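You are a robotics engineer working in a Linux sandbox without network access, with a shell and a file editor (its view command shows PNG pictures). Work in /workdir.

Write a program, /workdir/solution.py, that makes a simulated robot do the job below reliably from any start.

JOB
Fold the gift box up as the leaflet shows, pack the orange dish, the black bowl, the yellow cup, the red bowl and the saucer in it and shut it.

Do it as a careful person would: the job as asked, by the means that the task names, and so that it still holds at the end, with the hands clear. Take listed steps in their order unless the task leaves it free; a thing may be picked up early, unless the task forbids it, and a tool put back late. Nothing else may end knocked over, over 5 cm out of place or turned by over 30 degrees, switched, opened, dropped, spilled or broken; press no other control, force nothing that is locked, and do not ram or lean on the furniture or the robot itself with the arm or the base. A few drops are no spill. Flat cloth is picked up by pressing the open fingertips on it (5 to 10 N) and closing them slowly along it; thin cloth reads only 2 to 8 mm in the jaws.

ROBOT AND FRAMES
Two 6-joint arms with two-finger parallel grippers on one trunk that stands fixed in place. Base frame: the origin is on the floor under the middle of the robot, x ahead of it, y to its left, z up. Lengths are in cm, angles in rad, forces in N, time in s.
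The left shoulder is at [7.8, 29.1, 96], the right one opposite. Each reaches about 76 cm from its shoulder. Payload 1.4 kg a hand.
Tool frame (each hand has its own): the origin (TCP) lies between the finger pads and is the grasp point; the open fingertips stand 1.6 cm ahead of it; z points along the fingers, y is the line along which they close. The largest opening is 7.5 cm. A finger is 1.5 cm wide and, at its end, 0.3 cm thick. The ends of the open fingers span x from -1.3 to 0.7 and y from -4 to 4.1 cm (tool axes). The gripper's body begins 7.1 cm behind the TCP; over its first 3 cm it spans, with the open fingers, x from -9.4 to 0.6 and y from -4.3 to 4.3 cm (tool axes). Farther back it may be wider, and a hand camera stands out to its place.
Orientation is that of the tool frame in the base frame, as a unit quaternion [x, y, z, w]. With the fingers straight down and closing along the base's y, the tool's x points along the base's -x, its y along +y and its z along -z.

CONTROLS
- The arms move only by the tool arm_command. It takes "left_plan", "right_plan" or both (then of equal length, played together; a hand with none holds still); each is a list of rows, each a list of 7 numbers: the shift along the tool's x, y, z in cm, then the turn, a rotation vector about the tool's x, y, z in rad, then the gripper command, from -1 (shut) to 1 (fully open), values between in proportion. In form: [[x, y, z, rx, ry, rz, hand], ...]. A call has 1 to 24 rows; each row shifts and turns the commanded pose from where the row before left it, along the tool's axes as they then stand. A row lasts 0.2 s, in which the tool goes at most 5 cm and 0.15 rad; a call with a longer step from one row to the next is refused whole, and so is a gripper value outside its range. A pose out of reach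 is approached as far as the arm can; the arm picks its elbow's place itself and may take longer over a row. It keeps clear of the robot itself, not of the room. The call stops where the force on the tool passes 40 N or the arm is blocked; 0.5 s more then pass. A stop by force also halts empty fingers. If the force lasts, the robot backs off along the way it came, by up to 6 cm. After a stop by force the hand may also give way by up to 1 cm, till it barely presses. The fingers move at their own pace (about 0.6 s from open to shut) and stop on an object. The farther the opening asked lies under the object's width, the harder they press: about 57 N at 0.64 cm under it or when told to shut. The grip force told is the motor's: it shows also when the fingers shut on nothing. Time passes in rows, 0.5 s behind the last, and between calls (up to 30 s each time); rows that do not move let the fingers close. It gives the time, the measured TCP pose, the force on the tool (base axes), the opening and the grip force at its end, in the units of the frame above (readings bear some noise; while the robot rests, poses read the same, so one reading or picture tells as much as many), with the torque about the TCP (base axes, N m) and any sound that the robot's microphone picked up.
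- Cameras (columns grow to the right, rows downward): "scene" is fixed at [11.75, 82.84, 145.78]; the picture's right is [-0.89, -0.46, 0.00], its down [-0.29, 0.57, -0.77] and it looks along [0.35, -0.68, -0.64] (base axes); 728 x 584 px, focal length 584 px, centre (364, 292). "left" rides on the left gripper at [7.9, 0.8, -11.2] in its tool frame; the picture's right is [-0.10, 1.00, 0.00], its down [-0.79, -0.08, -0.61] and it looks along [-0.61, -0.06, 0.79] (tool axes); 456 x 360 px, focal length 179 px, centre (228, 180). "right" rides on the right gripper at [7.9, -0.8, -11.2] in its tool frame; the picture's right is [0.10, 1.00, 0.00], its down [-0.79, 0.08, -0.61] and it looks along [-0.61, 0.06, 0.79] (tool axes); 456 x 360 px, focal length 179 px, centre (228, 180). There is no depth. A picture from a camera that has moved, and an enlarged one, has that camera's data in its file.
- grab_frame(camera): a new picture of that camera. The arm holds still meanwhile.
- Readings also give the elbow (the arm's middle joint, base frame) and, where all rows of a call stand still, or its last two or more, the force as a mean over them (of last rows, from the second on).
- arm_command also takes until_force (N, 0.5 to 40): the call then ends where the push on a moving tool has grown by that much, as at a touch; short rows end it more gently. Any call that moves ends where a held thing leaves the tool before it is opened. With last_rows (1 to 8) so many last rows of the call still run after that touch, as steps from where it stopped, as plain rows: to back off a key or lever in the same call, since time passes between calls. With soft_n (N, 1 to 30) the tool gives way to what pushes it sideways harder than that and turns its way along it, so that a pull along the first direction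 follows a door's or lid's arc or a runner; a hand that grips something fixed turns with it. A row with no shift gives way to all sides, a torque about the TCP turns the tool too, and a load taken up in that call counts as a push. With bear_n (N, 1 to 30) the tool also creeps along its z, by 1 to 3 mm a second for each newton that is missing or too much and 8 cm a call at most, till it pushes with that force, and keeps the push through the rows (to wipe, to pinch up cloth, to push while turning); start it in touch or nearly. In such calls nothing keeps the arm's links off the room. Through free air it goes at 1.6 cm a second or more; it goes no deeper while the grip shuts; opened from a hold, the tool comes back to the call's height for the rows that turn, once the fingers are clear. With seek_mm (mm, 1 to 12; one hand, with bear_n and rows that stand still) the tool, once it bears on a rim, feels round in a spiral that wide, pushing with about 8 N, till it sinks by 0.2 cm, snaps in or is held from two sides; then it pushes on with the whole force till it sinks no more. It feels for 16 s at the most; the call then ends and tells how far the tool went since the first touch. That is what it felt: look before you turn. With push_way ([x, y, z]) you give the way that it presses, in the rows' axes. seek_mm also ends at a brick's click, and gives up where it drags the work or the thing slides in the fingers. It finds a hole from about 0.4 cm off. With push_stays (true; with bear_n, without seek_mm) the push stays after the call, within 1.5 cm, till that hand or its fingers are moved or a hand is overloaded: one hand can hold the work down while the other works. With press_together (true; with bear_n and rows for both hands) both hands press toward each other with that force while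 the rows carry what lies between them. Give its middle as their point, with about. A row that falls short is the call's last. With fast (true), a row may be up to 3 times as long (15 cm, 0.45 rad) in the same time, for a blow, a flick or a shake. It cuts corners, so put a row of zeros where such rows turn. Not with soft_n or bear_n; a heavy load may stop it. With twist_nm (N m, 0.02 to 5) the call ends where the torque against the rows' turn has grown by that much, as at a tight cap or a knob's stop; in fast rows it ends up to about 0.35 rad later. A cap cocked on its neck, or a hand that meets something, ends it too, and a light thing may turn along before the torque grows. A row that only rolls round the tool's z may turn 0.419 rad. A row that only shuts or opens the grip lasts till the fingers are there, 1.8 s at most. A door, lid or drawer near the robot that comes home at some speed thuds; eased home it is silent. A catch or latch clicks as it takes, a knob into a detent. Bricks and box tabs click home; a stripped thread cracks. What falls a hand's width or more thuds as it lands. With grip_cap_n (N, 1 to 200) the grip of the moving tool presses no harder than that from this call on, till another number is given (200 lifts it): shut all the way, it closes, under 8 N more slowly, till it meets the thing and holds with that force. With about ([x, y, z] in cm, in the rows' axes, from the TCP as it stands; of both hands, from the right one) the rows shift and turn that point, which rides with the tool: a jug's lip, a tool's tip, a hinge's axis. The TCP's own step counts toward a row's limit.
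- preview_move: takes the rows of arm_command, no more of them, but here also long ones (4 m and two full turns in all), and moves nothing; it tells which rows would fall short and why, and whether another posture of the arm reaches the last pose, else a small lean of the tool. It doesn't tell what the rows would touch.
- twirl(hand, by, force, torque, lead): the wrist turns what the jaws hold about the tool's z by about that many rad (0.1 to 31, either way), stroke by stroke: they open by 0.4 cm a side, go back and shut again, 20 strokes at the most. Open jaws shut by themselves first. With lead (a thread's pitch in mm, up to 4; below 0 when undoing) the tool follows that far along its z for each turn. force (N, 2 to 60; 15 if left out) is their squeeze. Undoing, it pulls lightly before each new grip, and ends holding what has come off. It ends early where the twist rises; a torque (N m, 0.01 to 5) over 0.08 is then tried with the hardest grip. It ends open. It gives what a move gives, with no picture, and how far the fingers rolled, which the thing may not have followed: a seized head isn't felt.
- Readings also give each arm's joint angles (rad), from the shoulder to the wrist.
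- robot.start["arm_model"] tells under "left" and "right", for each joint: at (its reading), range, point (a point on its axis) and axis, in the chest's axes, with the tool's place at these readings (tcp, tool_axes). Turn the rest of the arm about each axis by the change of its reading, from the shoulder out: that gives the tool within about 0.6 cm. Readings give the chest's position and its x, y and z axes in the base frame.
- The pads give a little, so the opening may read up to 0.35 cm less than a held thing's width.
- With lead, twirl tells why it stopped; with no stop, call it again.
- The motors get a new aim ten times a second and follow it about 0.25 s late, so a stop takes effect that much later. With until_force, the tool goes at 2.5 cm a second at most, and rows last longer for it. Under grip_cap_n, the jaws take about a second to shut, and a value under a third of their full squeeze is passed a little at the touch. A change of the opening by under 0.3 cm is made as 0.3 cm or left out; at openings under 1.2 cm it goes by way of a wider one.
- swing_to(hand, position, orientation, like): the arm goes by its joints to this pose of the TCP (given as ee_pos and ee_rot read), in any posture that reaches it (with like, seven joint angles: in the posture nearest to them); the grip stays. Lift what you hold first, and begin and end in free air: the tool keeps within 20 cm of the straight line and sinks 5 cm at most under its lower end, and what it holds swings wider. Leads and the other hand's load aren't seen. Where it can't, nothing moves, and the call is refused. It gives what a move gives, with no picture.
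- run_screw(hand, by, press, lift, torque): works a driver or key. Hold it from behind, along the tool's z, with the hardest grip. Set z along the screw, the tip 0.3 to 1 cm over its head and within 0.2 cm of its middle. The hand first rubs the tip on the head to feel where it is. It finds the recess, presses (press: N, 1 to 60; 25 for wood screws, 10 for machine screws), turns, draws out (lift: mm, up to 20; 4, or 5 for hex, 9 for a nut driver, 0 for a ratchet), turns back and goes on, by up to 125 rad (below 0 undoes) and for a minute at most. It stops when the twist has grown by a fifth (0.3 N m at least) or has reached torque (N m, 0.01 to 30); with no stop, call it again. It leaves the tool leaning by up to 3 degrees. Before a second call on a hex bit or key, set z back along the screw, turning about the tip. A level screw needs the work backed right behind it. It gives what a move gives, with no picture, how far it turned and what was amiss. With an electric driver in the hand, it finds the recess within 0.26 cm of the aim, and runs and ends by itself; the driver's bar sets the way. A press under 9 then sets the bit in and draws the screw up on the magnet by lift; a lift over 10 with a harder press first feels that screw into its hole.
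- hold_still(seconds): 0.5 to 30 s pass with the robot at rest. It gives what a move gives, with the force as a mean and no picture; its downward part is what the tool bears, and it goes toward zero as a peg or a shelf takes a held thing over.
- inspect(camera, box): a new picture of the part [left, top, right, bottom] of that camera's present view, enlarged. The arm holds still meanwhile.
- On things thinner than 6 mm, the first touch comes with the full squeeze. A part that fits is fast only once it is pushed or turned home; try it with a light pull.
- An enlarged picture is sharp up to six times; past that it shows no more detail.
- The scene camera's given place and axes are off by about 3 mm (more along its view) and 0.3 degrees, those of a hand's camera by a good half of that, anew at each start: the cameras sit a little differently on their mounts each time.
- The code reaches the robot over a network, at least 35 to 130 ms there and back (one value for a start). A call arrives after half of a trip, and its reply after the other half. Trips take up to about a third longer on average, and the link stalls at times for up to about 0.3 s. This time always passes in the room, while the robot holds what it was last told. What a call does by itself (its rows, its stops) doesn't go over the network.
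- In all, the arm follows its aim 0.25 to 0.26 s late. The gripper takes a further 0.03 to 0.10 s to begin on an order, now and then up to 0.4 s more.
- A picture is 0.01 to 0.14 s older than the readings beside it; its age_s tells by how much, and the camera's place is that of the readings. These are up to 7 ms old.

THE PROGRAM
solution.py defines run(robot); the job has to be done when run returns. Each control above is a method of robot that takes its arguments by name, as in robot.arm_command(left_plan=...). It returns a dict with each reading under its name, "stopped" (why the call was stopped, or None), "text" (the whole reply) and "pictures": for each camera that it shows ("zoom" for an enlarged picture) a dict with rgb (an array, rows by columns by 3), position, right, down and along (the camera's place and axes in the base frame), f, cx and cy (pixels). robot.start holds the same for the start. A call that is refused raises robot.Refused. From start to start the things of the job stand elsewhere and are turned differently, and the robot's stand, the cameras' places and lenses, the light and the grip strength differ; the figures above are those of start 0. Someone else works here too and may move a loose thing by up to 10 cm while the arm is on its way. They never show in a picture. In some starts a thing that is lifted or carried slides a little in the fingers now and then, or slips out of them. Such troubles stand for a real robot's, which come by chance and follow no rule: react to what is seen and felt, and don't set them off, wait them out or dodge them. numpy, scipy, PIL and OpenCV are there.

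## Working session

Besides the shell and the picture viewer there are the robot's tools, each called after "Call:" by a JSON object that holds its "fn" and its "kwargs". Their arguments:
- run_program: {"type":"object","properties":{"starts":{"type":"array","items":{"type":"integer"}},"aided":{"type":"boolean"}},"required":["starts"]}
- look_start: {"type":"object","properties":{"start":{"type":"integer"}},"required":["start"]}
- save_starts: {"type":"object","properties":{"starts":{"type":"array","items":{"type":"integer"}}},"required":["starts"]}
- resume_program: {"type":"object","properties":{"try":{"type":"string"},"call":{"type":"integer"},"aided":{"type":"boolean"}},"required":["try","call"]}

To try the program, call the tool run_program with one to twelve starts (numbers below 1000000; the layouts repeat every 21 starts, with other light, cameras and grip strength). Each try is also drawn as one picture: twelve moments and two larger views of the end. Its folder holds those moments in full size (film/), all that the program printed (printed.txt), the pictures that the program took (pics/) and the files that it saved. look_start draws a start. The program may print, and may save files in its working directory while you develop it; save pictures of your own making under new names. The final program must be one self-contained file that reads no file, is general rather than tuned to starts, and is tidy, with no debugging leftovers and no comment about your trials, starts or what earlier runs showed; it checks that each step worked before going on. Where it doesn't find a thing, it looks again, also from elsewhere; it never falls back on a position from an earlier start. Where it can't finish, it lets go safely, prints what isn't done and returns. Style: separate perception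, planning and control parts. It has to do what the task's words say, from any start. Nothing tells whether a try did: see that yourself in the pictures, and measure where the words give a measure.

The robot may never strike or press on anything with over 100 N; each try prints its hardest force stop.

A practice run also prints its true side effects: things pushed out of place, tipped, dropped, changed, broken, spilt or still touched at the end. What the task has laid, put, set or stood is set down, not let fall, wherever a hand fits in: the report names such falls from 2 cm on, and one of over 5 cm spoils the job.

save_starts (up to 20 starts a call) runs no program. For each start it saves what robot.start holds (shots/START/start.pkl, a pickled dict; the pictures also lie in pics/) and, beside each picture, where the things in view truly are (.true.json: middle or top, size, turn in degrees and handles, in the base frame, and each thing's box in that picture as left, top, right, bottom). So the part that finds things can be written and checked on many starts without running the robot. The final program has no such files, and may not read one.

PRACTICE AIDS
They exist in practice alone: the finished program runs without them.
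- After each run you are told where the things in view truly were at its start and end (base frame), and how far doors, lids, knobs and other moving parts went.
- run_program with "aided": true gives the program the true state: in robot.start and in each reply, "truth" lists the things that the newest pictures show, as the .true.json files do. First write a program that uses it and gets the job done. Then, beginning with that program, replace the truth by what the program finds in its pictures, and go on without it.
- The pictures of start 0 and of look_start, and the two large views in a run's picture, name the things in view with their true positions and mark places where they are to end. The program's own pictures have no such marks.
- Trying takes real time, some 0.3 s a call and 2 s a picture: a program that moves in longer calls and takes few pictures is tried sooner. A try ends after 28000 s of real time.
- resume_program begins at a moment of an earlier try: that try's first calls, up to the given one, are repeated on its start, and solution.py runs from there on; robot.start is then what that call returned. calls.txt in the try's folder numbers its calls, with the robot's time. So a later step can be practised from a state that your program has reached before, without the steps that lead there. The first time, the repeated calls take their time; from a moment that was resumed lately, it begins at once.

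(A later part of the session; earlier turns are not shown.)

View /workdir/tmp/end95.png

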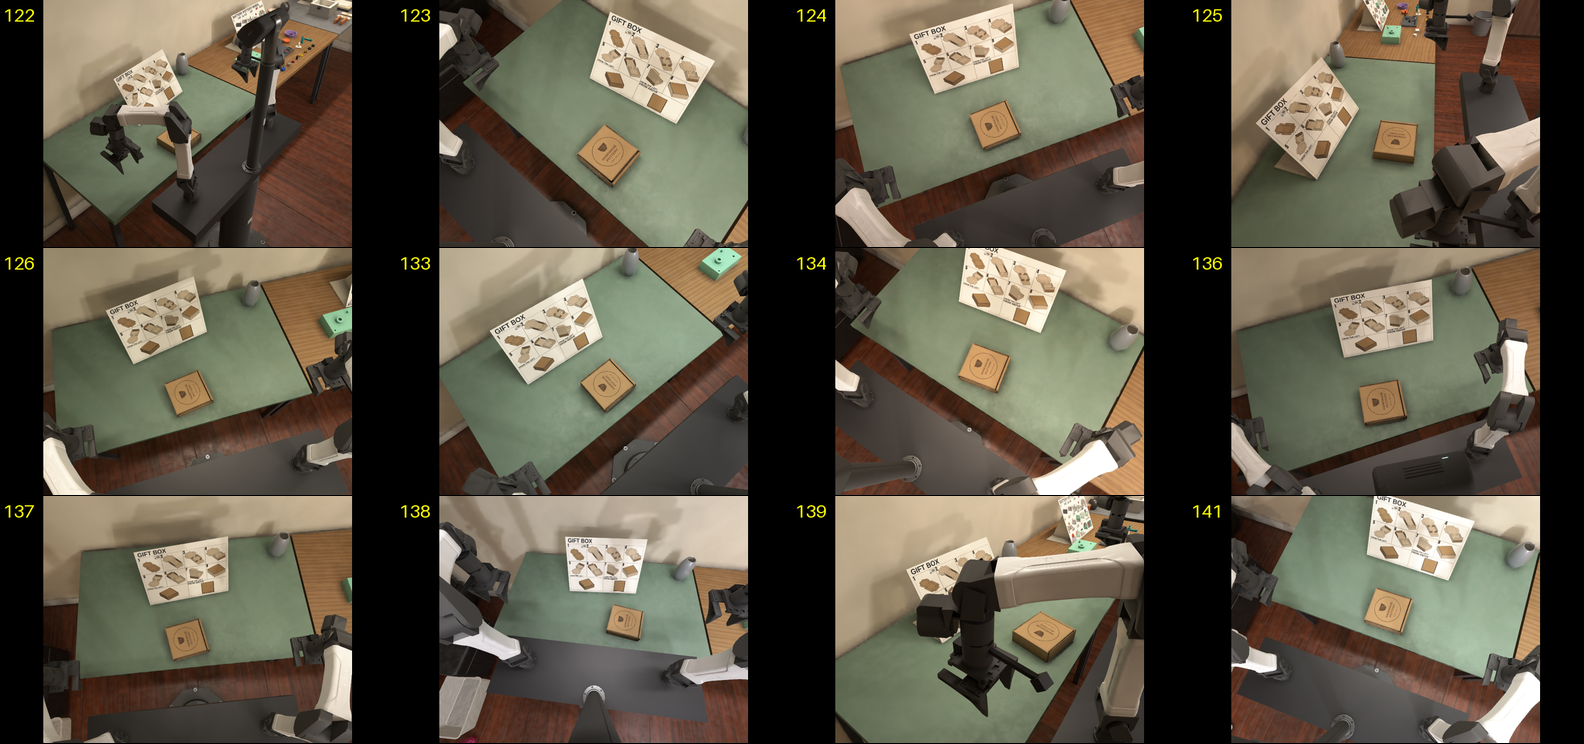

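View /workdir/tmp/in95.png

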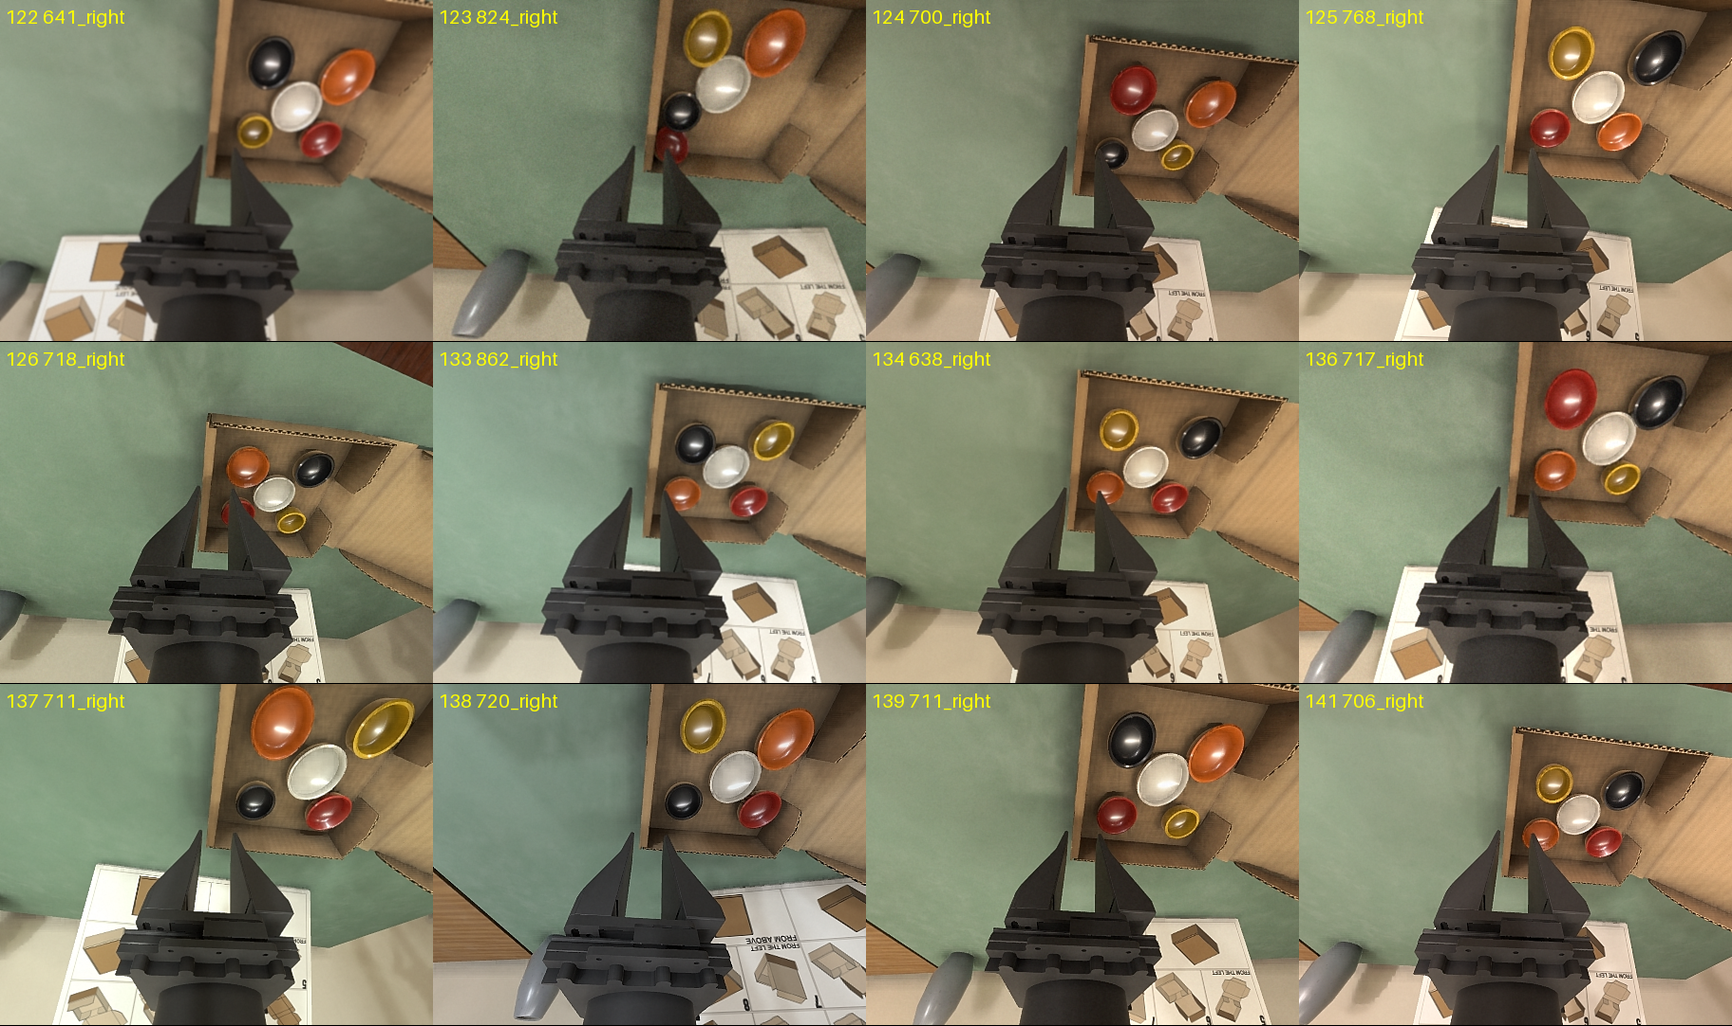

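```bash
cd /workdir && cat runs/095_start123/printed.txt; ls runs/095_start123 runs/095_start123/film; cat dev/util.py; cat tmp/insheet.py
```

```text
shut the lid: the orange dish has got into the lid's way
nudge the orange dish: the yellow cup has got into the lid's way
nudge the yellow cup: the orange dish has got into the lid's way
nudge the black bowl: the yellow cup has got into the lid's way
nudge the red bowl: the red bowl has got into the lid's way
nudge the red bowl: the red bowl has got into the lid's way
nudge the red bowl: the orange dish has got into the lid's way
nudge the orange dish: the red bowl has got into the lid's way
nudge the black bowl: the red bowl has got into the lid's way
shut the lid: the orange dish has got into the lid's way
shut the lid: the black bowl has got into the lid's way
The box is folded, packed and shut.
runs/095_start123:
calls.txt
film
film.png
pics
printed.txt
solution.py

runs/095_start123/film:
00_0s.png
01_80s.png
02_125s.png
03_213s.png
04_301s.png
05_476s.png
06_659s.png
07_959s.png
08_1125s.png
09_1382s.png
10_1618s.png
11_1892s.png
import json,glob,os,numpy as np,cv2
from PIL import Image
np.set_printoptions(precision=2, suppress=True, linewidth=200)
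def last(): return sorted(glob.glob('/workdir/runs/*'))[-1]
def run(n): return glob.glob(f'/workdir/runs/{n:03d}_*')[0]
def load(path):
    c=json.load(open(path[:-4]+'.json'))
    c={k:(np.array(v) if isinstance(v,list) else v) for k,v in c.items()}
    c['rgb']=np.array(Image.open(path).convert('RGB'))
    return c
def proj(c,P):
    d=np.asarray(P,float)-c['position']
    z=d@c['along']
    return np.stack([c['cx']+c['f']*(d@c['right'])/z,c['cy']+c['f']*(d@c['down'])/z],-1)
def sheet(ims,cols,out,scale=1.0):
    ims=[Image.open(i).convert('RGB') if isinstance(i,str) else (Image.fromarray(i) if isinstance(i,np.ndarray) else i) for i in ims]
    w=int(max(i.width for i in ims)*scale);h=int(max(i.height for i in ims)*scale)
    W=Image.new('RGB',(w*cols,h*((len(ims)+cols-1)//cols)))
    for k,im in enumerate(ims):
        s=min(w/im.width,h/im.height)
        W.paste(im.resize((int(im.width*s),int(im.height*s)),Image.LANCZOS),((k%cols)*w,(k//cols)*h))
    W.save(out)
import sys,glob,json,re
sys.path.insert(0,'/workdir/dev')
from util import *
from PIL import ImageDraw
n=int(sys.argv[1])
ims=[]
for d in sorted(glob.glob(f'/workdir/runs/{n:03d}_*'),key=lambda d:int(d.split('start')[1])):
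    ps=sorted(glob.glob(d+'/pics/*.png'),key=lambda p:int(os.path.basename(p).split('_')[0]))
    p=[p for p in ps[:-1] if p.endswith('right.png')][-1]
    im=Image.open(p).convert('RGB')
    ImageDraw.Draw(im).text((5,5),d.split('start')[1]+' '+os.path.basename(p)[:-4],fill=(255,255,0),font_size=20)
    ims.append(im)
sheet(ims,4,f'/workdir/tmp/in{n}.png',0.95)
```

```bash
cd /workdir && cat src/d_plan.py
```

```text
# ======================================================================================
# Planning: the hand's poses for each operation
# ======================================================================================

NO_FORCE = np.zeros(3)
DOWN = axes(-UP, (-1, 0, 0))        # fingers down, camera toward the robot


class Goal:
    """Where a point of the tool is truly to be, and the force it is to exert there."""

    def __init__(self, point, rot, at=TIP, opening=None, force=NO_FORCE, moment=NO_FORCE):
        self.point, self.rot, self.at = np.asarray(point, float), rot, np.asarray(at, float)
        self.opening, self.force, self.moment = opening, np.asarray(force, float), np.asarray(moment, float)

    @property
    def tcp(self):
        return self.point - self.rot @ self.at

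    def but(self, shift=NO_FORCE, **changes):
        values = {**vars(self), **changes}
        values["point"] = values["point"] + shift
        return Goal(**values)

    def backed(self, distance):
        return self.but(-distance * self.rot[:, 2])

    def toward(self, other, part):
        """The goal a part of the way to another one."""
        start = self.tcp + self.rot @ other.at
        moment = self.moment + np.cross(self.point - start, self.force)
        return Goal(start + part * (other.point - start),
                    self.rot @ turn(part * rotvec_of(self.rot.T @ other.rot)), other.at, other.opening,
                    self.force + part * (other.force - self.force), moment + part * (other.moment - moment))


def unloaded(goal):
    return goal.but(force=NO_FORCE, moment=NO_FORCE)


class Section:
    """The cross-section of a crease at a place along it, with a hand that stands across it.

    The hand can be either way round (flip), lean along the crease and roll about it.
    """

    def __init__(self, box, name, along, flip, lean, roll=0.0):
        at, self.axis, self.out, self.up = box.hinge(name)
        self.name, self.rest, self.roll = name, box.angles[name], roll
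        self.origin = at + along * self.axis
        self.length = INNER_WALL_DEPTH if name == "inner wall" else PANELS[name].length
        self.upright = turn(self.out * lean) @ axes(-self.up, flip * self.axis)
        self.outer = vec(0, np.sign(self.upright[:, 1] @ self.out), 0)
        self.corner = 0.5 * abs(math.sin(lean))         # a leaning fingertip's corner is lower by this

    def spin(self, angle):
        return turn(self.axis * angle)

    def on_panel(self, angle, out, up=0.0):
        return self.origin + self.spin(angle) @ (out * self.out + up * self.up)

    def edge(self, angle):
        """The outer corner of the panel's free edge."""
        return self.on_panel(angle, self.length, -CARD / 2)

    def pinch(self, angle, foot, press, thrust, gap=0.0):
        """One fingertip on the card a foot inside the crease, the other at the panel's edge or a gap beyond it."""
        point = self.origin - foot * self.out + (CARD / 2 + self.corner) * self.up
        reach = self.edge(angle) + gap * self.out - point
        width = math.hypot(reach @ self.out, reach @ self.up)
        return Goal(point, self.spin(math.atan2(reach @ self.up, reach @ self.out)) @ self.upright,
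                    TIP - self.outer * width / 2, width, -press * UP - thrust * self.out,
                    crease_moment(self.name, angle, self.rest) * self.axis)

    def fork(self, angle, bite, press=0.0, inner_gap=0.0, outer_gap=0.0):
        """The jaws astride the panel, holding it at an angle unless there are gaps."""
        roll = max(0.0, angle - SQUARE)
        slant = angle - roll
        width = (bite * math.cos(slant) + CARD) / math.sin(slant)
        opening = min(width + inner_gap + outer_gap, FULL_OPENING)
        tip = self.edge(angle) + self.spin(roll) @ ((outer_gap - opening / 2) * self.out
                                                    + (self.corner - bite) * self.up)
        if inner_gap:
            return Goal(tip, self.spin(roll) @ self.upright, TIP, opening)
        moment = crease_moment(self.name, angle, self.rest) * self.axis + np.cross(tip - self.origin, press * UP)
        return Goal(tip, self.spin(roll) @ self.upright, TIP, max(0.0, width - 0.35), -press * UP, moment)

    def clamp(self, angle, foot, roll, press, thrust, gap=0.0):
        """One fingertip on the card a foot inside the crease, the other finger holding the panel over at an angle."""
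        low, slant = CARD / 2 + 0.25 * math.sin(roll), angle - roll
        if slant < SQUARE:
            width = self.length * math.cos(slant) + CARD / 2 + foot * math.cos(roll) - low * math.sin(roll)
        else:
            width = (CARD / 2 + foot * math.sin(angle) + low * math.cos(angle)) / math.sin(slant)
        width = min(width + gap, FULL_OPENING)
        point = self.origin - foot * self.out + (low + self.corner) * self.up
        moment = crease_moment(self.name, angle, self.rest) * self.axis
        return Goal(point, self.spin(roll) @ self.upright, TIP - self.outer * width / 2, width,
                    -press * UP - thrust * self.out, moment)

    def grip(self, angle, out, opening=0.0):
        """The jaws flat on the panel's faces, their tips that far out from the crease."""
        moment = 0.0 if opening else crease_moment(self.name, angle, self.rest)
        return Goal(self.on_panel(angle, out), self.spin(angle - SQUARE) @ self.upright, TIP, opening,
                    moment=moment * self.axis)


INNER_WALL_DEPTH = 4.88         # between the tabs
LEANS = np.arange(-40, 41, 10) * DEG


class Task:
    """Something for one hand to do, in one of several styles.

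    goals() gives the hand's main poses and shapes() the box's at each of them, touched the panels
    that the fingers may meet, and support() the points that need the table under them.  The planner
    sets way, and holder if the other hand has to hold the box.
    """

    name, touched, hands = "box", [], tuple(HANDS)
    chain = ()          # creases that turn together
    RESULTS = ()        # rows of their likely angles and spread afterwards, in degrees
    holding = way = holder = taken = None
    tries = 14
    brush = 0.0         # how far the hand may push the card aside
    shifts = ()         # other places that the box takes meanwhile, in its own frame

    def __str__(self):
        return f"{type(self).__name__.lower()} the {self.name}"

    def shapes(self, box):
        return [box]

    def support(self, box, style):
        return [box.point((0, 0, 0))]

    def ready(self, goal, distance):
        """Where the hand waits before its first goal."""
        return unloaded(goal).but(distance * UP)

    def kind_of(self, style):
        """What styles have in common that would fail alike."""
        return str(style)

    def blindness(self, goal, points):
        """What it costs if points block the view that the hand's camera needs at a goal."""
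        return 0.0

    def guesses(self, box, spread=0):
        """The shapes that the task may leave, with their creases' spreads; given a spread, also the first one."""
        if not self.chain or (box.locked and self.chain == FRONT):
            return []
        rows = [*self.RESULTS] + [(*(box.angles[name] / DEG for name in self.chain), spread)] * (spread > 0)
        return [(box.copy(**dict(zip(self.chain, vec(*row) * DEG))), dict.fromkeys(self.chain, row[-1] * DEG))
                for row in rows]


class Hold(Task):
    """Presses the box onto the table with shut fingers."""

    opening, hover = 0.0, 1.0

    def __init__(self, spots, press):
        self.spots, self.press = spots, press

    def ready(self, goal, distance):
        return unloaded(goal).but(distance * UP, opening=self.opening)

    def styles(self, box):
        leans = [vec(0, 0, 0)] + [rz(a) @ vec(22 * DEG, 0, 0) for a in np.arange(8) * 45 * DEG]
        lying = card_points(box.placed(0, 0, 0))
        lying = cKDTree(lying[lying[:, 2] < TABLE + 0.4, :2])
        spots = [spot for spot in self.spots if lying.query(spot)[0] < 0.9]
        return itertools.product(spots, leans, np.arange(6) * 60 * DEG)

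    def awkwardness(self, style):
        return 0.5 * np.linalg.norm(style[1])

    def support(self, box, style):
        return [box.point((*style[0], 0))]

    def goals(self, box, style):
        spot, lean, spin = style
        rot = box.rot @ turn(lean) @ axes(-UP, rz(spin)[:, 0])
        return [Goal(box.point((*spot, CARD)), rot, TIP, 0.0, -self.press * UP)]


class Steady(Hold):
    """Keeps the box from sliding and tipping, with the front wall between the jaws."""

    touched = ["front wall", "wall top", "inner wall", "near front ear", "far front ear"]
    opening, hover = 2.6, 0.0

    def __init__(self, press=8.0):
        super().__init__([(x, -8.33) for x in (-4, 0, 4)], press)

    def styles(self, box):
        return itertools.product(self.spots, [vec(0, lean, 0) for lean in LEANS], (0, math.pi))

    def goals(self, box, style):
        spot, lean, spin = style
        rot = box.rot @ turn(lean) @ axes(-UP, rz(spin)[:, 0])
        return [Goal(box.point((*spot, 3.4)), rot, TIP, 0.0, -self.press * UP)]


class Drag(Hold):
    """Slides and turns the blank along a path of places: one hand presses on its front part, the other on the lid."""

    holding = Hold([(0, 18), (-4, 27), (4, 27)], 9.0)
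    path, tries = None, 50

    def __init__(self):
        super().__init__([(0, -12), (-4, -4), (4, -4), (0, 2)], 9.0)


class Slide(Steady):
    """Does the same for the box, holding it by the finished front wall."""

    path, tries = None, 50

    def __init__(self):
        super().__init__(3.0)


class Fold(Task):
    """Takes a panel to a peak angle."""

    def __init__(self, name, peak):
        self.name, self.peak = name, peak
        self.panel = panel = PANELS[name]
        rim = (panel.outline - panel.hinge[:2]) @ np.column_stack([panel.outward[:2], panel.axis[:2]])
        edge = rim[rim[:, 0] > rim[:, 0].max() - 0.01, 1]
        self.places = (-1.5, 0, 1.5) if name == "inner wall" else np.linspace(edge.min() + 2.5, edge.max() - 2.5, 3)

    def section(self, box, style):
        return Section(box, self.name, *style)

    def angles(self, box):
        return np.linspace(box.fold(self.name), self.peak, 4)

    def shapes(self, box):
        return [box.folded(self.name, angle) for angle in self.angles(box)]

    @property
    def kept(self):
        return kept_angle(min(self.peak, SIDE_LIMIT) if self.name.endswith("side") else self.peak)

    def outcome(self, box):
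        return box.folded(self.name, max(box.fold(self.name), self.kept))

    @property
    def touched(self):
        return creases_of(self.name)

    def styles(self, box):
        return itertools.product(self.places, (1, -1), LEANS)

    def awkwardness(self, style):
        return abs(style[2]) + 0.02 * abs(style[0])


class Prise(Fold):
    """Lifts a flat panel: one fingertip presses inside the crease, the other on the edge, and the hand rolls."""

    FOOT, GAP, ROLL = 1.0, 0.8, 46 * DEG

    def __init__(self, name, box):
        """The fingers need more force at a panel that points away from the robot."""
        super().__init__(name, box.fold(name) + self.ROLL)
        away = box.hinge(name)[2][0] > 0.6
        self.press, self.thrust, self.squeeze, self.share = (22.0, 4.5, 13.0, 0.36) if away else (20.0, 2.5, 11.0, 0.2)

    def styles(self, box):
        return itertools.product(self.places, (1, -1), LEANS[2:-2], self.ROLL - vec(0, 6, 12, 18) * DEG)

    def awkwardness(self, style):
        return 3 * abs(style[2]) + 0.02 * abs(style[0]) + 7 * (self.ROLL - style[3])

    def support(self, box, style):
        crease = self.section(box, style)
        return [crease.origin, crease.edge(0) + crease.out]

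    def angles(self, box):
        return [box.fold(self.name), self.peak]

    def outcome(self, box):
        return box.copy(**{self.name: box.angles[self.name] + 18 * DEG})

    def goals(self, box, style):
        crease = self.section(box, style)
        return [self.landing(crease, self.GAP),
                crease.pinch(crease.rest + crease.roll, self.FOOT, self.press, self.thrust)]

    def landing(self, crease, gap):
        """Both fingertips pressed down; the outer one bears a share of it, on the table a gap away from the edge."""
        goal = crease.pinch(crease.rest, self.FOOT, self.press, 0.0 if gap else self.thrust, gap)
        return goal.but(moment=-self.share * self.press * goal.opening * crease.axis)


class Bend(Fold):
    """Folds a raised panel with one hand: the jaws close astride its edge and roll about the crease."""

    PRESS = 8.0

    def support(self, box, style):
        crease = self.section(box, style)
        return [crease.origin + k * crease.axis for k in (-2, 2)]

    def bite(self, crease):
        return float(np.clip((crease.edge(crease.rest) - crease.origin) @ crease.up - 0.2, 1.3, 2.6))

    def angles(self, box):
        return [max(box.fold(self.name), 20 * DEG), min(SQUARE, self.peak), self.peak]

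    def goals(self, box, style):
        crease = self.section(box, style)
        first, *others = self.angles(box)
        return [crease.fork(first, self.bite(crease), 0, 0.7, 0.7)] + [
            crease.fork(angle, self.bite(crease), self.PRESS) for angle in others]


class Flatten(Fold):
    """Folds a raised panel far over, so that it stays upright: one fingertip presses inside it, the jaws close."""

    PRESS, THRUST = 18.0, 3.5

    def styles(self, box):
        return itertools.product(self.places, (1, -1), LEANS[1:-1], vec(28, 36, 45) * DEG)

    def awkwardness(self, style):
        return abs(style[2]) + 0.02 * abs(style[0]) + 2 * (45 * DEG - style[3])

    def support(self, box, style):
        crease = self.section(box, style)
        return [crease.origin, crease.origin - self.foot(crease) * crease.out]

    def foot(self, crease):
        """As far in as the jaws open, and as lets the outer fingertip stay on the panel."""
        return min(FULL_OPENING - 0.75 - crease.length * math.cos(crease.rest - 6 * DEG),
                   ((crease.length - 0.6) * math.sin(self.peak - crease.roll) - 0.25) / math.sin(crease.roll))

    def goal(self, crease, foot, angle, gap=0.0):
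        roll = float(np.interp(angle / DEG, (65, 115), (6 * DEG, crease.roll)))
        thrust = self.THRUST * crease_moment(self.name, angle, crease.rest) / self.panel.strength
        return crease.clamp(angle, foot, roll, self.PRESS, thrust, gap)

    def stroke(self, crease, foot):
        """Goals up to the peak, as far apart as the jaws' least step."""
        goals = [self.goal(crease, foot, self.peak)]
        for angle in steps(self.peak, crease.rest, DEG):
            goal = self.goal(crease, foot, angle)
            if goal.opening > goals[-1].opening + 0.31:
                goals.append(goal)
        return goals[::-1]

    def goals(self, box, style):
        crease = self.section(box, style)
        foot, (first, *others) = self.foot(crease), self.angles(box)
< truncated lines 361-575 >
...x.rot @ vec(0, -0.7, 0))]


class Seat(Roll):
    """Presses on the top of the front wall till the tabs are right home."""

    HEIGHT, RESULTS = 5.4, Tuck.RESULTS

    def styles(self, box):
        return itertools.product((-3, 0, 3), (1, -1), LEANS[2:-2])

    def support(self, box, style):
        return [box.point((style[0], -8, 0))]

    def shapes(self, box):
        return [box]

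    def outcome(self, box):
        box = with_front(box, 90, 90, 90)
        box.locked = True
        return box

    def goals(self, box, style):
        along, flip, lean = style
        return [Goal(box.point((along, -8.15, self.HEIGHT)), box.rot @ ry(lean) @ axes(-UP, (0, flip, 0)),
                     TIP, 0.0, -20 * UP)]


class Lift(Fold):
    """Begins to fold the back wall up, lifting the lid by its flap."""

    holding = Steady()
    touched, chain, RESULTS = ["flap"], LID, [(12, 5, 6)]
    OUT, FLEX = 2.0, 4 * DEG
    PULL = 3.5          # keeps the lid's own crease straight

    def __init__(self, peak=46 * DEG):
        super().__init__("back wall", peak)

    def styles(self, box):
        return itertools.product((-3, 0, 3), (1, -1), LEANS)

    def outcome(self, box):
        return box.copy(**{"back wall": 13 * DEG, "lid": 5 * DEG})

    def shape(self, box, angle):
        flex = self.FLEX * min(1.0, (angle - box.fold("back wall")) / (13 * DEG))
        return box.copy(**{"back wall": angle, "lid": box.fold("lid") + flex})

    def shapes(self, box):
        return [self.shape(box, angle) for angle in self.angles(box)]

    def goal(self, box, style, angle, opening=0.0):
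        flap = Section(self.shape(box, angle), "flap", *style)
        goal = flap.grip(flap.rest, self.OUT, opening)
        return goal if opening else goal.but(force=1.2 * flap.up + self.PULL * flap.out)

    def goals(self, box, style):
        first, *others = self.angles(box)
        return [self.goal(box, style, first, 2.4)] + [self.goal(box, style, angle) for angle in others]

    def ready(self, goal, distance):
        return unloaded(goal).backed(distance)


class Push(Fold):
    """Pushes the lifted lid up with shut fingers, which folds the back wall."""

    holding = Steady()
    touched, chain, RESULTS = ["lid", "flap"], LID, [(46, 8, 7)]

    def __init__(self, peak=100 * DEG):
        super().__init__("lid", peak)

    def styles(self, box):
        return itertools.product((-3, 0, 3), (1, -1), LEANS[1:-1], vec(-33, -45) * DEG)

    def rest(self, box):
        """The lid's angle to the table."""
        return box.fold("back wall") + box.fold("lid")

    def outcome(self, box):
        return box.copy(**{"back wall": 46 * DEG, "lid": 8 * DEG})

    def shape(self, box, angle):
        back = min(SQUARE, box.fold("back wall") + 0.85 * (angle - self.rest(box)))
        return box.copy(**{"back wall": back, "lid": angle - back})

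    def angles(self, box):
        return np.linspace(self.rest(box), self.peak, 3)

    def shapes(self, box):
        return [self.shape(box, angle) for angle in self.angles(box)]

    def goal(self, box, style, angle):
        """The fingers' side against the lid's end at first, their tips on its face later."""
        wall = Section(box, "back wall", *style)
        corner = self.shape(box, angle).hinge("flap")[0] + style[0] * wall.axis
        finger = wall.spin(max(angle, SQUARE + wall.roll))
        bite = np.interp(angle / DEG, (120, 150), (3.2, 5.5))
        return Goal(corner - finger @ (bite * wall.out + (CARD + wall.corner) * UP),
                    wall.spin(wall.roll) @ wall.upright, TIP, 0.0, 1.5 * wall.spin(angle)[:, 2])

    def goals(self, box, style):
        first, *others = [self.goal(box, style, angle) for angle in self.angles(box)]
        return [first.but(-unit(first.force))] + others

    def ready(self, goal, distance):
        return unloaded(goal).backed(distance)


class Shoehorn(Steady):
    """Holds the front wall and leans away from the lid, so that the flap lands on the inner finger.

    As the hand rolls up again, that finger guides the flap in behind the wall.
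    """

    touched = Steady.touched + ["flap"]
    WIDE, STEEP = 48 * DEG, 24 * DEG

    def styles(self, box):
        return itertools.product([(x, -8.33) for x in (-3.5, 0, 3.5)], [vec(0, lean, 0) for lean in LEANS[2:-2]],
                                 (0, math.pi))

    def snug(self, lean):
        """The opening at which the inner finger lies on the wall's top."""
        return 0.98 * math.cos(lean) + 1.9 * math.sin(lean)

    def leaning(self, box, style, lean, slack=0.0, press=0.0):
        """The outer fingertip stays on the wall's face."""
        upright, opening = super().goals(box, style)[0].rot, self.snug(lean) + slack
        outer = vec(0, -np.sign(upright[:, 1] @ box.rot[:, 1]), 0)
        return Goal(box.point((style[0][0], -8.82, 3.45)), turn(box.rot[:, 0] * lean) @ upright,
                    TIP + outer * opening / 2, opening, -press * UP)

    def goals(self, box, style):
        wide, steep = (self.leaning(box, style, lean) for lean in (self.WIDE, self.STEEP))
        return 3 * super().goals(box, style) + [wide, wide, steep, wide.backed(4)]


class Shut(Push):
    """Pushes the raised lid over and down."""

    holding = Shoehorn()
    UPRIGHT = 118 * DEG         # up to here the lid would tip the box if that weren't held fast
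    LANDED, GUIDED = 157 * DEG, 170 * DEG
    RESULTS = (90, 90, 2), (80, 75, 8), (60, 40, 10)

    def __init__(self):
        super().__init__(math.pi)

    def outcome(self, box):
        return box.copy(**{"back wall": SQUARE, "lid": SQUARE, "flap": SQUARE})

    def failures(self, box):
        """The guesses in which the lid has sprung up again."""
        return self.guesses(box)[1:]

    def angles(self, box):
        first = self.rest(box)
        return [first, max(first, 95 * DEG), max(first, self.UPRIGHT), 138 * DEG, self.LANDED, 166 * DEG, self.peak]


class Press(Hold):
    """Presses a lid home that has sprung up a little."""

    name, touched, chain, RESULTS = "lid", ["lid", "flap"], LID, Shut.RESULTS

    def __init__(self):
        super().__init__([(x, -4) for x in (-3, 0, 3)], 12.0)

    def outcome(self, box):
        return Shut().outcome(box)

    def shapes(self, box):
        return [self.outcome(box)]

    def goals(self, box, style):
        return [super().goals(box, style)[0].but(5.1 * UP)]


class Grasp(Task):
    """Has the jaws round a dish that stands at one of some spots, given in the box frame.

    The hand leans toward a heading, about the line along which it closes.
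    """

    BITE = 1.1          # of the fingertips beyond the rim
    LOOKS = True        # whether the hand's camera has to see the dish

    def __init__(self, name, spots, spare):
        self.name, self.dish, self.spots = name, DISHES[name], spots
        self.width = 2 * self.dish.radius
        self.opening = min(FULL_OPENING, self.width + spare)

    def styles(self, box):
        return itertools.product(self.spots, np.arange(24) * 15 * DEG, vec(-8, 0, 12, 24, 32, 40) * DEG)

    def awkwardness(self, style):
        return abs(style[2])

    def kind_of(self, style):
        return round(style[1] / (45 * DEG)) % 8, round(style[2] / (25 * DEG))

    def blindness(self, goal, points):
        parts, dish = np.linspace(0, 0.9, 16), goal.point
        eyes = np.array([goal.backed(back).tcp + goal.rot @ CAMERA_PLACE for back in (0, 3, 6)])
        rays = eyes[:, None] + parts[:, None] * (dish - eyes[:, None])
        gaps = cKDTree(points).query(rays)[0] if len(points) else math.inf
        return 4.0 * (self.LOOKS and np.any(gaps < 0.6 + 1.6 * parts))

    def goal(self, centre, heading, lean):
        """The pads at the rim of a dish whose foot is at a point of the base frame."""
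        return Goal(centre + (self.dish.height - 0.1) * UP, rz(heading) @ ry(-lean) @ DOWN,
                    TIP - self.BITE * vec(0.3, 0, 1), self.opening)

    def goals(self, box, style):
        goal = self.goal(box.point(style[0]), box.yaw + style[1], style[2])
        return [goal, goal.but(7 * UP)]


class Rake(Grasp):
    """Draws a dish that the jaws can't get round over the table, with the shut fingertips inside it.

    The farther the hand leans, the more it has to roll its camera away from the table.
    """

    POSES = vec((0, 0), (24, 0), (36, 0), (44, 0), (47, 30), (47, -30), (51, 50), (51, -50), (55, 75), (55, -75)) * DEG
    FLOOR, PRESS = 0.4, 2.0
    OVER = 9.0          # from lower down, the camera sees a dish edge on

    def __init__(self, name, spot, strokes):
        """Strokes are rows of length, cost and the heading away from which the dish is drawn, in the box frame."""
        super().__init__(name, [spot], 0.0)
        self.strokes = strokes

    def styles(self, box):
        return [(length, heading, lean, roll, cost) for length, cost, heading in self.strokes
                for lean, roll in self.POSES]

    def awkwardness(self, style):
        return 2 * abs(style[3]) + style[4]

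    def goal(self, centre, heading, lean, roll, drawn=0.0):
        """The fingertips on the floor of a dish, once they have drawn it some way."""
        return Goal(centre + rz(heading) @ vec(-drawn, 0, self.FLOOR), rz(heading) @ ry(-lean) @ DOWN @ rz(roll),
                    TIP, 0.0)

    def goals(self, box, style):
        first, last = (self.goal(box.point(self.spots[0]), box.yaw + style[1], *style[2:4], drawn)
                       for drawn in (0, style[0]))
        return [first, last, first.but(self.OVER * UP), last.but(self.OVER * UP)]


class Park(Grasp):
    """Puts a dish, which is taken in a way that the planner sets, somewhere else on the table."""

    LOOKS = False

    def __init__(self, name, spots):
        super().__init__(name, spots, 1.5)

    def taking(self, box, centre):
        return Grasp(self.name, [box.local(centre)], 2.6)


class Pack(Park):
    """Puts a dish in a free corner of the box, or the last one in the middle."""

    MIDDLE, HALF = vec(0, 0.5), vec(6.3, 7.0)       # of the floor that the wings and the flap leave free
    LAST = list(DISHES)[-1]
    brush = 0.4

    def __init__(self, name, box):
        radius = DISHES[name].radius
        corner = unit(self.HALF - radius) * (radius + DISHES[self.LAST].radius + 0.8)
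        slots = [corner * (x, y) for x in (-1, 1) for y in (-1, 1)] + [vec(0, 0)] * (name == self.LAST)
        self.dish = DISHES[name]
        spots = sorted((self.eased(self.MIDDLE + slot, box) for slot in slots), key=lambda row: -row[0])
        Grasp.__init__(self, name, [spot for gap, spot in spots if gap > min(0.1, spots[0][0] - 0.1)], 0.7)

    def gaps(self, spots, box):
        """How clear of the other dishes and of the floor's rim the dish is at some spots."""
        gaps = np.minimum((self.HALF + 0.6 - np.abs(spots[:, :2] - self.MIDDLE)).min(1) - self.dish.radius, 0.6)
        for name, centre in box.contents.items():
            gaps = np.minimum(gaps, np.linalg.norm(spots - centre, axis=1) - self.dish.radius - DISHES[name].radius)
        return gaps

    def eased(self, slot, box):
        """The best gap and its spot, at or near a slot."""
        spots = level_grid(vec(*slot, CARD), (1.6, 1.61), 0.2).reshape(-1, 3)
        gaps = self.gaps(spots, box)
        best = np.argmax(gaps - 0.2 * np.linalg.norm(spots[:, :2] - slot, axis=1))
        return gaps[best], spots[best]

    def outcome(self, box):
        box = box.copy()
        box.contents[self.name] = min(self.spots, key=lambda spot: (spot[1], spot[0]))
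        return box


class Nudge(Hold):
    """Draws a packed dish out of the lid's way, with the shut fingertips inside it."""

    UP_TO = 112 * DEG       # the lid's angle to the table at which a hand still fits in
    brush = 0.4

    def __init__(self, name, box):
        start, radius, others = box.contents[name], DISHES[name].radius, box.without(name)
        super().__init__([tuple(start[:2])], 0.0)
        spots = level_grid(vec(*Pack.MIDDLE, CARD), Pack.HALF - radius, 0.2).reshape(-1, 3)
        merit = Pack(name, others).gaps(spots, others) - 0.3 * np.linalg.norm(spots - start, axis=1)
        self.name, self.spot = name, spots[merit.argmax()]
        self.stroke = self.spot - start + unit(self.spot - start) * (radius - 1.3)

    def shapes(self, box):
        return [box.without(self.name)]

    def outcome(self, box):
        box = box.copy()
        box.contents[self.name] = self.spot
        return box

    def goals(self, box, style):
        within = super().goals(box, style)[0].but(UP)
        return [within, within.but(box.rot @ self.stroke), within.but(7 * UP)]


def next_task(box, attempts):
    """What the leaflet and the packing ask for next; None when the box is shut."""
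    angle = {name: value / DEG for name, value in box.angles.items()}
    ears = [f"{side} {end} ear" for end in ("front", "back") for side in ("near", "far")]

    def erect(name, least, peak):
        """A panel that keeps springing back too far is folded farther each time, and less is asked of it."""
        if angle[name] < 13:
            return Prise(name, box)
        if angle[name] < 48:
            return Bend(name, 112 * DEG)
        again = min(attempts[f"flatten the {name}"], 4)
        return Flatten(name, min(peak + 3 * again, 174) * DEG) if angle[name] < least - 2 * again else None

    def steps_in_order():
        if not box.locked:
            rolled = box.fold("inner wall") / DEG
            if angle["front wall"] < 30 and rolled < 45:
                yield erect("near side", 0, 0)
                if rolled < 9:
                    yield Prise("inner wall", box)
                least = 83 if max(angle[ear] for ear in ears) < 40 else 70
                yield from (erect(side, least, 162) for side in ("far side", "near side"))
                yield from (Swing(ear, 148 * DEG) for ear in ears
                            if angle[ear] < 84 - 3 * attempts[f"swing the {ear}"])
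                yield Raise()
            if rolled < 140:
                yield Break() if rolled < 45 else Tuck()
            yield Pinch() if attempts[str(Pinch())] < attempts[str(Seat())] else Seat()
        if angle["wall top"] < 85:
            yield Seat()
        lid = angle["back wall"] + angle["lid"]
        if lid < 8:
            yield from (erect(wing, 90, 168) for wing in ("near wing", "far wing"))
            yield erect("flap", 68, 132)
        if lid < 30:
            yield Lift() if lid < 8 or angle["back wall"] < 9 - 2 * attempts[str(Lift())] else Push()
        yield from (Pack(name, box) for name in DISHES if name not in box.contents)
        if lid < Nudge.UP_TO / DEG:
            yield from (Nudge(name, box) for name in box.in_lids_way() if attempts[f"nudge the {name}"] < 3)
        if lid < 175 - attempts[str(Press())]:
            yield Shut() if lid < 150 else Press()

    return next(filter(None, steps_in_order()), None)
```

```bash
cd /workdir && sed -n '/^class Looking/,$p' src/f_job.py | head -330
```

```text
class Looking(Motion):
    """Keeps the beliefs about the box, the room and the dishes up to date."""

    SIGHTS = [(48, -38), (48, 38), (30, -25), (30, 25), (64, -25), (64, 25), (35, -52), (35, 52), (45, -5), (45, 5)]

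    def picture(self, camera):
        return self.rig.scene_close_up(self.box.point((0, 6, 0)), 30) if camera == "scene" else self.rig.view(camera)

    def look(self, hand):
        """Takes pictures, with the hand's own camera first, until one shows the box and nothing unexpected.

        Returns those taken, if any showed the box.
        """
        views, seen = [], False
        for camera in (hand, "scene", OTHER[hand]):
            views.append(self.picture(camera))
            rumours = len(self.belief.rumours)
            seen |= self.belief.update(views[-1])
            if seen and len(self.belief.rumours) == rumours:
                break
        if seen:
            return views
        for view in views:
            if self.belief.find_again(view):
                self.belief.update(self.picture(hand))
                return views
        return None

    def go_to_see(self, hand, target, bearing=0.0):
        """Takes a hand to where its camera sees a point; returns whether there is such a place."""
        self.rest(OTHER[hand])
        goal = self.planner.lookout(hand, target, bearing, self.clearance(hand, FULL_OPENING))
        if goal:
            self.travel(hand, goal)
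        return goal is not None

    def review(self, hand, names, guesses=()):
        """Looks, from elsewhere if need be, until the box's place and some of its creases are known.

        Of guesses at a chain of creases, the front wall or the lid tells which is right.
        """
        def known():
            return seen and not set(names) & (set(self.belief.unsure()) | self.belief.unseen)

        if guesses:
            names = {"front wall", "lid"} & set(guesses[0][1])
        self.belief.changed(names, guesses)
        seen = self.look(hand)
        if seen and not known():
            self.belief.update(self.picture("scene"))
        for hand, bearing in itertools.product((hand, OTHER[hand]), (0, 45 * DEG, -45 * DEG)):
            if known():
                break
            target = np.mean([self.box.hinge(name)[0] for name in names] + [self.box.point((0, 0, 0))], 0)
            if self.go_to_see(hand, target, bearing):
                seen = self.look(hand) or seen
        self.belief.guesses = []
        if not seen:
            raise Setback("the box isn't as expected")

    def survey(self):
        """Finds the box, the table and the leaflet, from the first pictures and, where they don't do, from others."""
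        views = [self.rig.view(camera, self.rig.robot.start["pictures"][camera]) for camera in ("scene", *HANDS)]
        views = self.belief.take_in(views, False)
        for hand, aside in itertools.product(HANDS, (8, -8, 0)):
            if len(views) >= 2:
                break
            goal = Goal(vec(28, (22 + aside) * HANDS[hand], TABLE + 27), DOWN, TIP, self.arms[hand].grip)
            self.rig.move({hand: [goal]}, 15, free=True)
            views += self.belief.take_in([self.rig.view("scene"), self.rig.view(hand)], bool(views))
        self.room.survey(views, self.box)
        if self.room.outline is None:
            raise Failed("the box isn't to be seen")
        self.room.note(self.room.sightings(views, DISHES), 0.62)

    def lost_dishes(self):
        return [name for name in DISHES if name not in self.room.dishes and name not in self.belief.contents]

    def seek_dishes(self):
        """Looks in the box and all over the table for the dishes whose places aren't known, less choosy as it goes."""
        sights, best = [self.box.place[:2]] * self.belief.locked + self.SIGHTS, {}
        for count, (bearing, (x, y)) in enumerate(itertools.product((0, 45 * DEG, -45 * DEG), sights)):
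            hand = "left" if y > 0 else "right"
            if self.lost_dishes() and self.go_to_see(hand, vec(x, y, TABLE), bearing):
                views = [self.rig.view(hand), self.rig.view("scene")]
                self.belief.update(views[0])
                best = {name: max(sighting, best.get(name, sighting))
                        for name, sighting in self.room.sightings(views, self.lost_dishes()).items()}
                self.room.note(best, max(0.3, 0.75 - 0.04 * count))
        for name in self.lost_dishes():
            raise Failed(f"the {name} isn't to be seen")

    def confirm(self, hand, planned, names=(), held=False):
        """Looks once more before the hand sets to work: things may have been moved while it was on its way."""
        dishes, views = dict(self.room.dishes), self.look(hand)
        if not views:
            if held:
                return
            raise Setback("the box isn't as expected")
        if (np.linalg.norm((self.box.place - planned.place) * vec(1, 1, 12)) > 2.5
                or any(abs(self.box.fold(name) - planned.fold(name)) > 12 * DEG for name in names)):
            raise Changed("the box isn't as planned")
        near = [name for name in dishes if np.linalg.norm(dishes[name] - self.box.point((0, 6, 0))) < 35]
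        self.room.note(self.room.sightings(views[:1], near), 0.68)
        for name in near:
            if np.linalg.norm(self.room.dishes[name] - dishes[name]) > 4:
                raise Changed(f"the {name} isn't where it was")
        if not held and sum(self.box.angles[name] for name in LID) < Nudge.UP_TO:
            self.check_contents(views[0])

    def check_contents(self, view):
        """Notes where the packed dishes are, as they may have pushed each other aside."""
        before, contents = self.box, self.belief.contents
        for name, (score, centre) in self.room.sightings_in(before, view).items():
            spot = vec(*before.local(vec(*centre))[:2], CARD)
            if score > 0.2 and np.abs(spot).max() < 7.5:
                contents[name] = spot
        for name in self.box.in_lids_way():
            if name not in before.in_lids_way() or np.linalg.norm(contents[name] - before.contents[name]) > 1:
                raise Changed(f"the {name} has got into the lid's way")


# ======================================================================================
# Control: folding
# ======================================================================================

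class Folding(Looking):
    """One method for each kind of task on the box."""

    def get_ready(self, task, height):
        """Brings the hands into place for a task; returns the working hand and its style."""
        planned, hand, style = self.box, task.way.hand, task.way.style
        if task.holder:
            holder, above = OTHER[hand], task.holding.ready(task.holding.goals(planned, task.holder.style)[0], 5)
            if not balls_gap(arm_balls(holder, nearest_posture(holder, above.tcp, above.rot)), self.balls(hand)) > 7:
                self.rest(hand)
            self.travel(holder, above)
            self.confirm(holder, planned)
            self.hold(task.holding, task.holder)
        else:
            self.rest(OTHER[hand])
        self.travel(hand, task.ready(task.goals(self.box, style)[0], height))
        self.confirm(hand, planned, {task.name} & set(PANELS), bool(task.holder))
        return hand, style

    def hold(self, holding, way):
        goal = holding.goals(self.box, way.style)[0]
        self.rig.settle(way.hand, holding.ready(goal, holding.hover), 0.4)
        self.insist(way.hand, [unloaded(goal)] * 3 + [goal], 5, grip_cap_n=200)
        if isinstance(holding, Steady) and self.arms[way.hand].opening < 0.4:
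            raise Setback("the jaws have missed the front wall")

    def expect(self, name, angle, spread, slide):
        """A panel has been let go at about an angle, and the box may have slid."""
        self.belief.expect(name, angle, spread)
        self.belief.loosen_place(slide)

    def drag(self, task):
        hand, _ = self.get_ready(task, 5)
        self.hold(task, task.way)
        holds = {way.hand: (holding, way.style)
                 for holding, way in ((task, task.way), (task.holding, task.holder)) if way}
        boxes = [self.box.placed(*place) for place in path_between(self.box.place, task.path[-1])]
        paths = {}
        for each, (holding, style) in holds.items():
            goals = [holding.goals(box, style)[0] for box in boxes]
            pull = TABLE_FRICTION * holding.press * unit((goals[-1].point - self.arms[each].point()) * vec(1, 1, 0))
            paths[each] = [goal.but(force=goal.force + pull) for goal in goals]
        try:
            self.rig.move(paths, 7, dwell=1)
            misses = {each: (path[-1].point - self.arms[each].point()) * vec(1, 1, 0) for each, path in paths.items()}
            self.rig.move({each: [paths[each][-1].but(miss)] for each, miss in misses.items()}, 7, dwell=1)
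        finally:
            self.belief.slid(min(boxes, key=lambda box: np.linalg.norm(
                task.goals(box, task.way.style)[0].point - self.arms[hand].point())).place)
        for each, (holding, _) in holds.items():
            self.lift(each, 8, holding.opening)
        self.review(hand, [])

    def prise(self, task):
        hand, style = self.get_ready(task, 4)
        arm, crease = self.arms[hand], task.section(self.box, style)
        self.land(hand, task.landing(crease, task.GAP))
        taken, squeezing = task.landing(crease, 0.0), crease.length - 1.2
        self.insist(hand, [taken.but(opening=squeezing)], 4, dwell=6, grip_cap_n=task.squeeze)
        foot = max(0.0, task.FOOT + arm.opening + 0.15 - taken.opening)
        first = crease.pinch(crease.rest, foot, task.press, task.thrust)
        error = (arm.point(first.at) - first.point) * vec(1, 1, 0)

        def rolled(begin, end, step):
            return [crease.pinch(angle, foot, task.press, task.thrust).but(error, opening=squeezing)
                    for angle in (begin, *steps(begin, end, step))]

        angle, peak = crease.rest, crease.rest + crease.roll
        while arm.squeeze > 1.5 and angle < peak:
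            begin, angle = angle, min(angle + task.ROLL / 2 + DEG, peak)
            self.insist(hand, rolled(begin, angle, 1.5 * DEG), 4)
        if arm.squeeze > 1.5:
            self.wait(4)
        crease.rest = rest = max(crease.rest, kept_angle(angle))
        path = rolled(angle, rest + 5 * DEG, 4 * DEG)
        path += [path[-1].but(opening=min(arm.opening + gap, FULL_OPENING), force=-8 * UP)
                 for gap in (0.0, 0.4, 0.8, 1.4)]
        self.insist(hand, path + [unloaded(path[-1]), unloaded(path[-1]).but(4 * UP)], 6)
        self.expect(task.name, 0.8 * rest, 10 * DEG, 0.4)
        self.review(hand, [task.name])

    def bend(self, task):
        hand, style = self.get_ready(task, 4.5)
        crease = task.section(self.box, style)
        bite = task.bite(crease)
        self.rig.settle(hand, crease.fork(crease.rest, bite, 0, 0.7, 0.7), speed=8)
        self.insist(hand, [crease.fork(crease.rest, bite, task.PRESS)], 4, dwell=2, grip_cap_n=200)
        self.insist(hand, [crease.fork(angle, bite, task.PRESS) for angle in steps(crease.rest, task.peak, 5 * DEG)], 5)
        self.wait(5)
        crease.rest = rest = max(crease.rest, kept_angle(task.peak))
        path = [crease.fork(angle, bite, 4) for angle in steps(task.peak, rest, 6 * DEG)]
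        path += [crease.fork(rest, bite, 0, gap / 2, gap) for gap in steps(0, 1.6, 0.25)]
        self.insist(hand, path + [path[-1].but((bite + 3) * UP)], 7)
        self.expect(task.name, rest, 10 * DEG, 1.0)
        self.review(hand, [task.name])

    def flatten(self, task):
        hand, style = self.get_ready(task, 5)
        crease = task.section(self.box, style)
        foot = task.foot(crease)
        landing = task.goal(crease, foot, crease.rest, 0.6)
        self.rig.settle(hand, unloaded(landing).but(UP), 0.2, 8)
        self.insist(hand, [unloaded(landing), landing], 4, dwell=1)
        self.insist(hand, task.stroke(crease, foot), 1.5, grip_cap_n=200, dwell=1)
        self.wait(6)
        crease.rest = max(crease.rest, task.kept)
        path = task.stroke(crease, foot)[::-1] + [task.goal(crease, foot, crease.rest, 1.0)]
        self.insist(hand, path + [unloaded(path[-1]), unloaded(path[-1]).backed(5).but(UP)], 6)
        self.expect(task.name, crease.rest, 8 * DEG, 1.2)
        for child in NAMES:
            if PANELS[child].parent == task.name:
                self.belief.loosen(child, 3 * DEG)
        self.review(hand, [task.name])

    def swing(self, task):
        hand, style = self.get_ready(task, 5)
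        box, crease = self.box, task.section(self.box, style)
        self.rig.settle(hand, task.astride(crease, 3.2), 0.3, 8)
        taken, rest = crease.rest + task.AHEAD, max(crease.rest, task.kept)
        path = [task.astride(crease, 1.4), task.turning(box, style, taken).but(opening=0.6)]
        path += [task.turning(box, style, angle) for angle in (taken, *steps(taken, task.peak, 7 * DEG))]
        self.pursue(hand, path, vec(1, 1, 0))
        self.wait(4)
        box = box.folded(task.name, rest)
        path = [task.turning(box, style, angle) for angle in steps(task.peak, rest, 7 * DEG)]
        path += [unloaded(path[-1]).but(opening=opening) for opening in steps(0.3, 2.7, 0.6)]
        self.insist(hand, path + [path[-1].but(6 * UP)], 8)
        self.lift(OTHER[hand], 6)
        self.expect(task.name, rest, 10 * DEG, 0.3)
        self.belief.loosen(PANELS[task.name].parent, 2 * DEG)
        self.review(hand, [task.name])

    def review_result(self, hand, task, spread=0):
        """Tells which shape a task has left a chain of creases in; with a spread, it may be as it was."""
        self.belief.loosen_place(0.4)
        self.review(hand, task.chain[:1], task.guesses(self.box, spread))

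    def raise_front(self, task):
        hand, style = self.get_ready(task, 4)
        holder, box = self.arms[OTHER[hand]].goal, self.box
        self.rig.settle(hand, unloaded(task.goals(box, style)[0]), 0.4, 8)
        first, *_, last = task.angles(box)
        path = [task.goal(box, style, angle) for angle in (first, *steps(first, last, 4 * DEG))]
        self.insist(hand, path, 6, holder, grip_cap_n=200)
        self.wait(4)
        path = [unloaded(task.goal(box, style, angle)) for angle in steps(last, 70 * DEG, 6 * DEG)]
        self.insist(hand, path + [path[-1].backed(6)], 8, holder)
        self.lift(OTHER[hand], 8)
        self.review_result(hand, task, 6)

    def break_top(self, task):
        hand, style = self.get_ready(task, 9)
        arm, holder, box = self.arms[hand], self.arms[OTHER[hand]].goal, self.box
        astride, (tilt, front), moment = task.astride(box, style, 2.4), task.stages(box)[0], task.MOMENT
        self.rig.move({hand: [task.ready(astride, 8), task.ready(astride, 4)]}, 8, free=True)
        self.rig.settle(hand, astride.backed(1.5), 0.15, 8)
        self.insist(hand, [astride], 4, dwell=1)
        self.clench(hand, task.goal(box, style, tilt, front, 0.0))
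        if arm.opening < 0.1:
            raise Setback("the jaws have missed the inner wall")
        front, at_peak = task.front_at(box, arm.point(arm.goal.at)), 0
        for _ in range(12):
            tilt = min(tilt + 15 * DEG * (front < 45 * DEG), task.TILT)
            aim = max(task.FRONT, front - 15 * DEG)
            self.insist(hand, [task.goal(box, style, tilt, aim, moment)], 5, holder, dwell=1)
            front = task.front_at(box, arm.point(arm.goal.at))
            moment = float(np.clip(moment + 0.8 * (front - aim) / DEG, 15, 90))
            at_peak += tilt == task.TILT
            if at_peak == 3 or front > SQUARE:
                break
        self.wait(5)
        path = [task.astride(task.outcome(box), style, opening) for opening in steps(-0.5, 2.6, 0.5).clip(0)]
        self.insist(hand, path + [path[-1].backed(7)], 7, holder)
        self.lift(OTHER[hand], 8)
        self.review_result(hand, task)

    def tuck(self, task):
        hand, style = self.get_ready(task, 5)
        arm, holder, box = self.arms[hand], self.arms[OTHER[hand]].goal, self.box

        def stroke(begin, end):
            return [task.goal(box, style, stage) for stage in (begin, *steps(begin, end, 0.15))]

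        def height_over(stage):
            goal = task.goal(box, style, stage)
            return (arm.point(goal.at) - goal.point)[2]

        self.rig.settle(hand, unloaded(task.goals(box, style)[0]), 0.4, 8)
        self.pursue(hand, stroke(0, task.MARKS[0]), vec(1, 1, 0), against=holder)
        offset, wary = NO_FORCE, self.planner.attempts[str(task)] < 3
        for begin, end in itertools.pairwise(task.MARKS):
            if wary and begin == task.PAST_EARS and height_over(begin) > 1:
                print(f"{task}: it has landed on an ear")
                self.lift(hand, 8, FULL_OPENING)
                break
            offset = self.pursue(hand, stroke(begin, end), UP, offset, holder)
        else:
            self.insist(hand, [task.goal(box, style, end).but(offset, opening=0.0)], 5, holder, dwell=4)
            self.pinch_walls(task, box, holder)
        self.lift(OTHER[hand], 8)
        self.review_result(hand, task)

    def pinch_again(self, task):
        hand, style = self.get_ready(task, 6)
```

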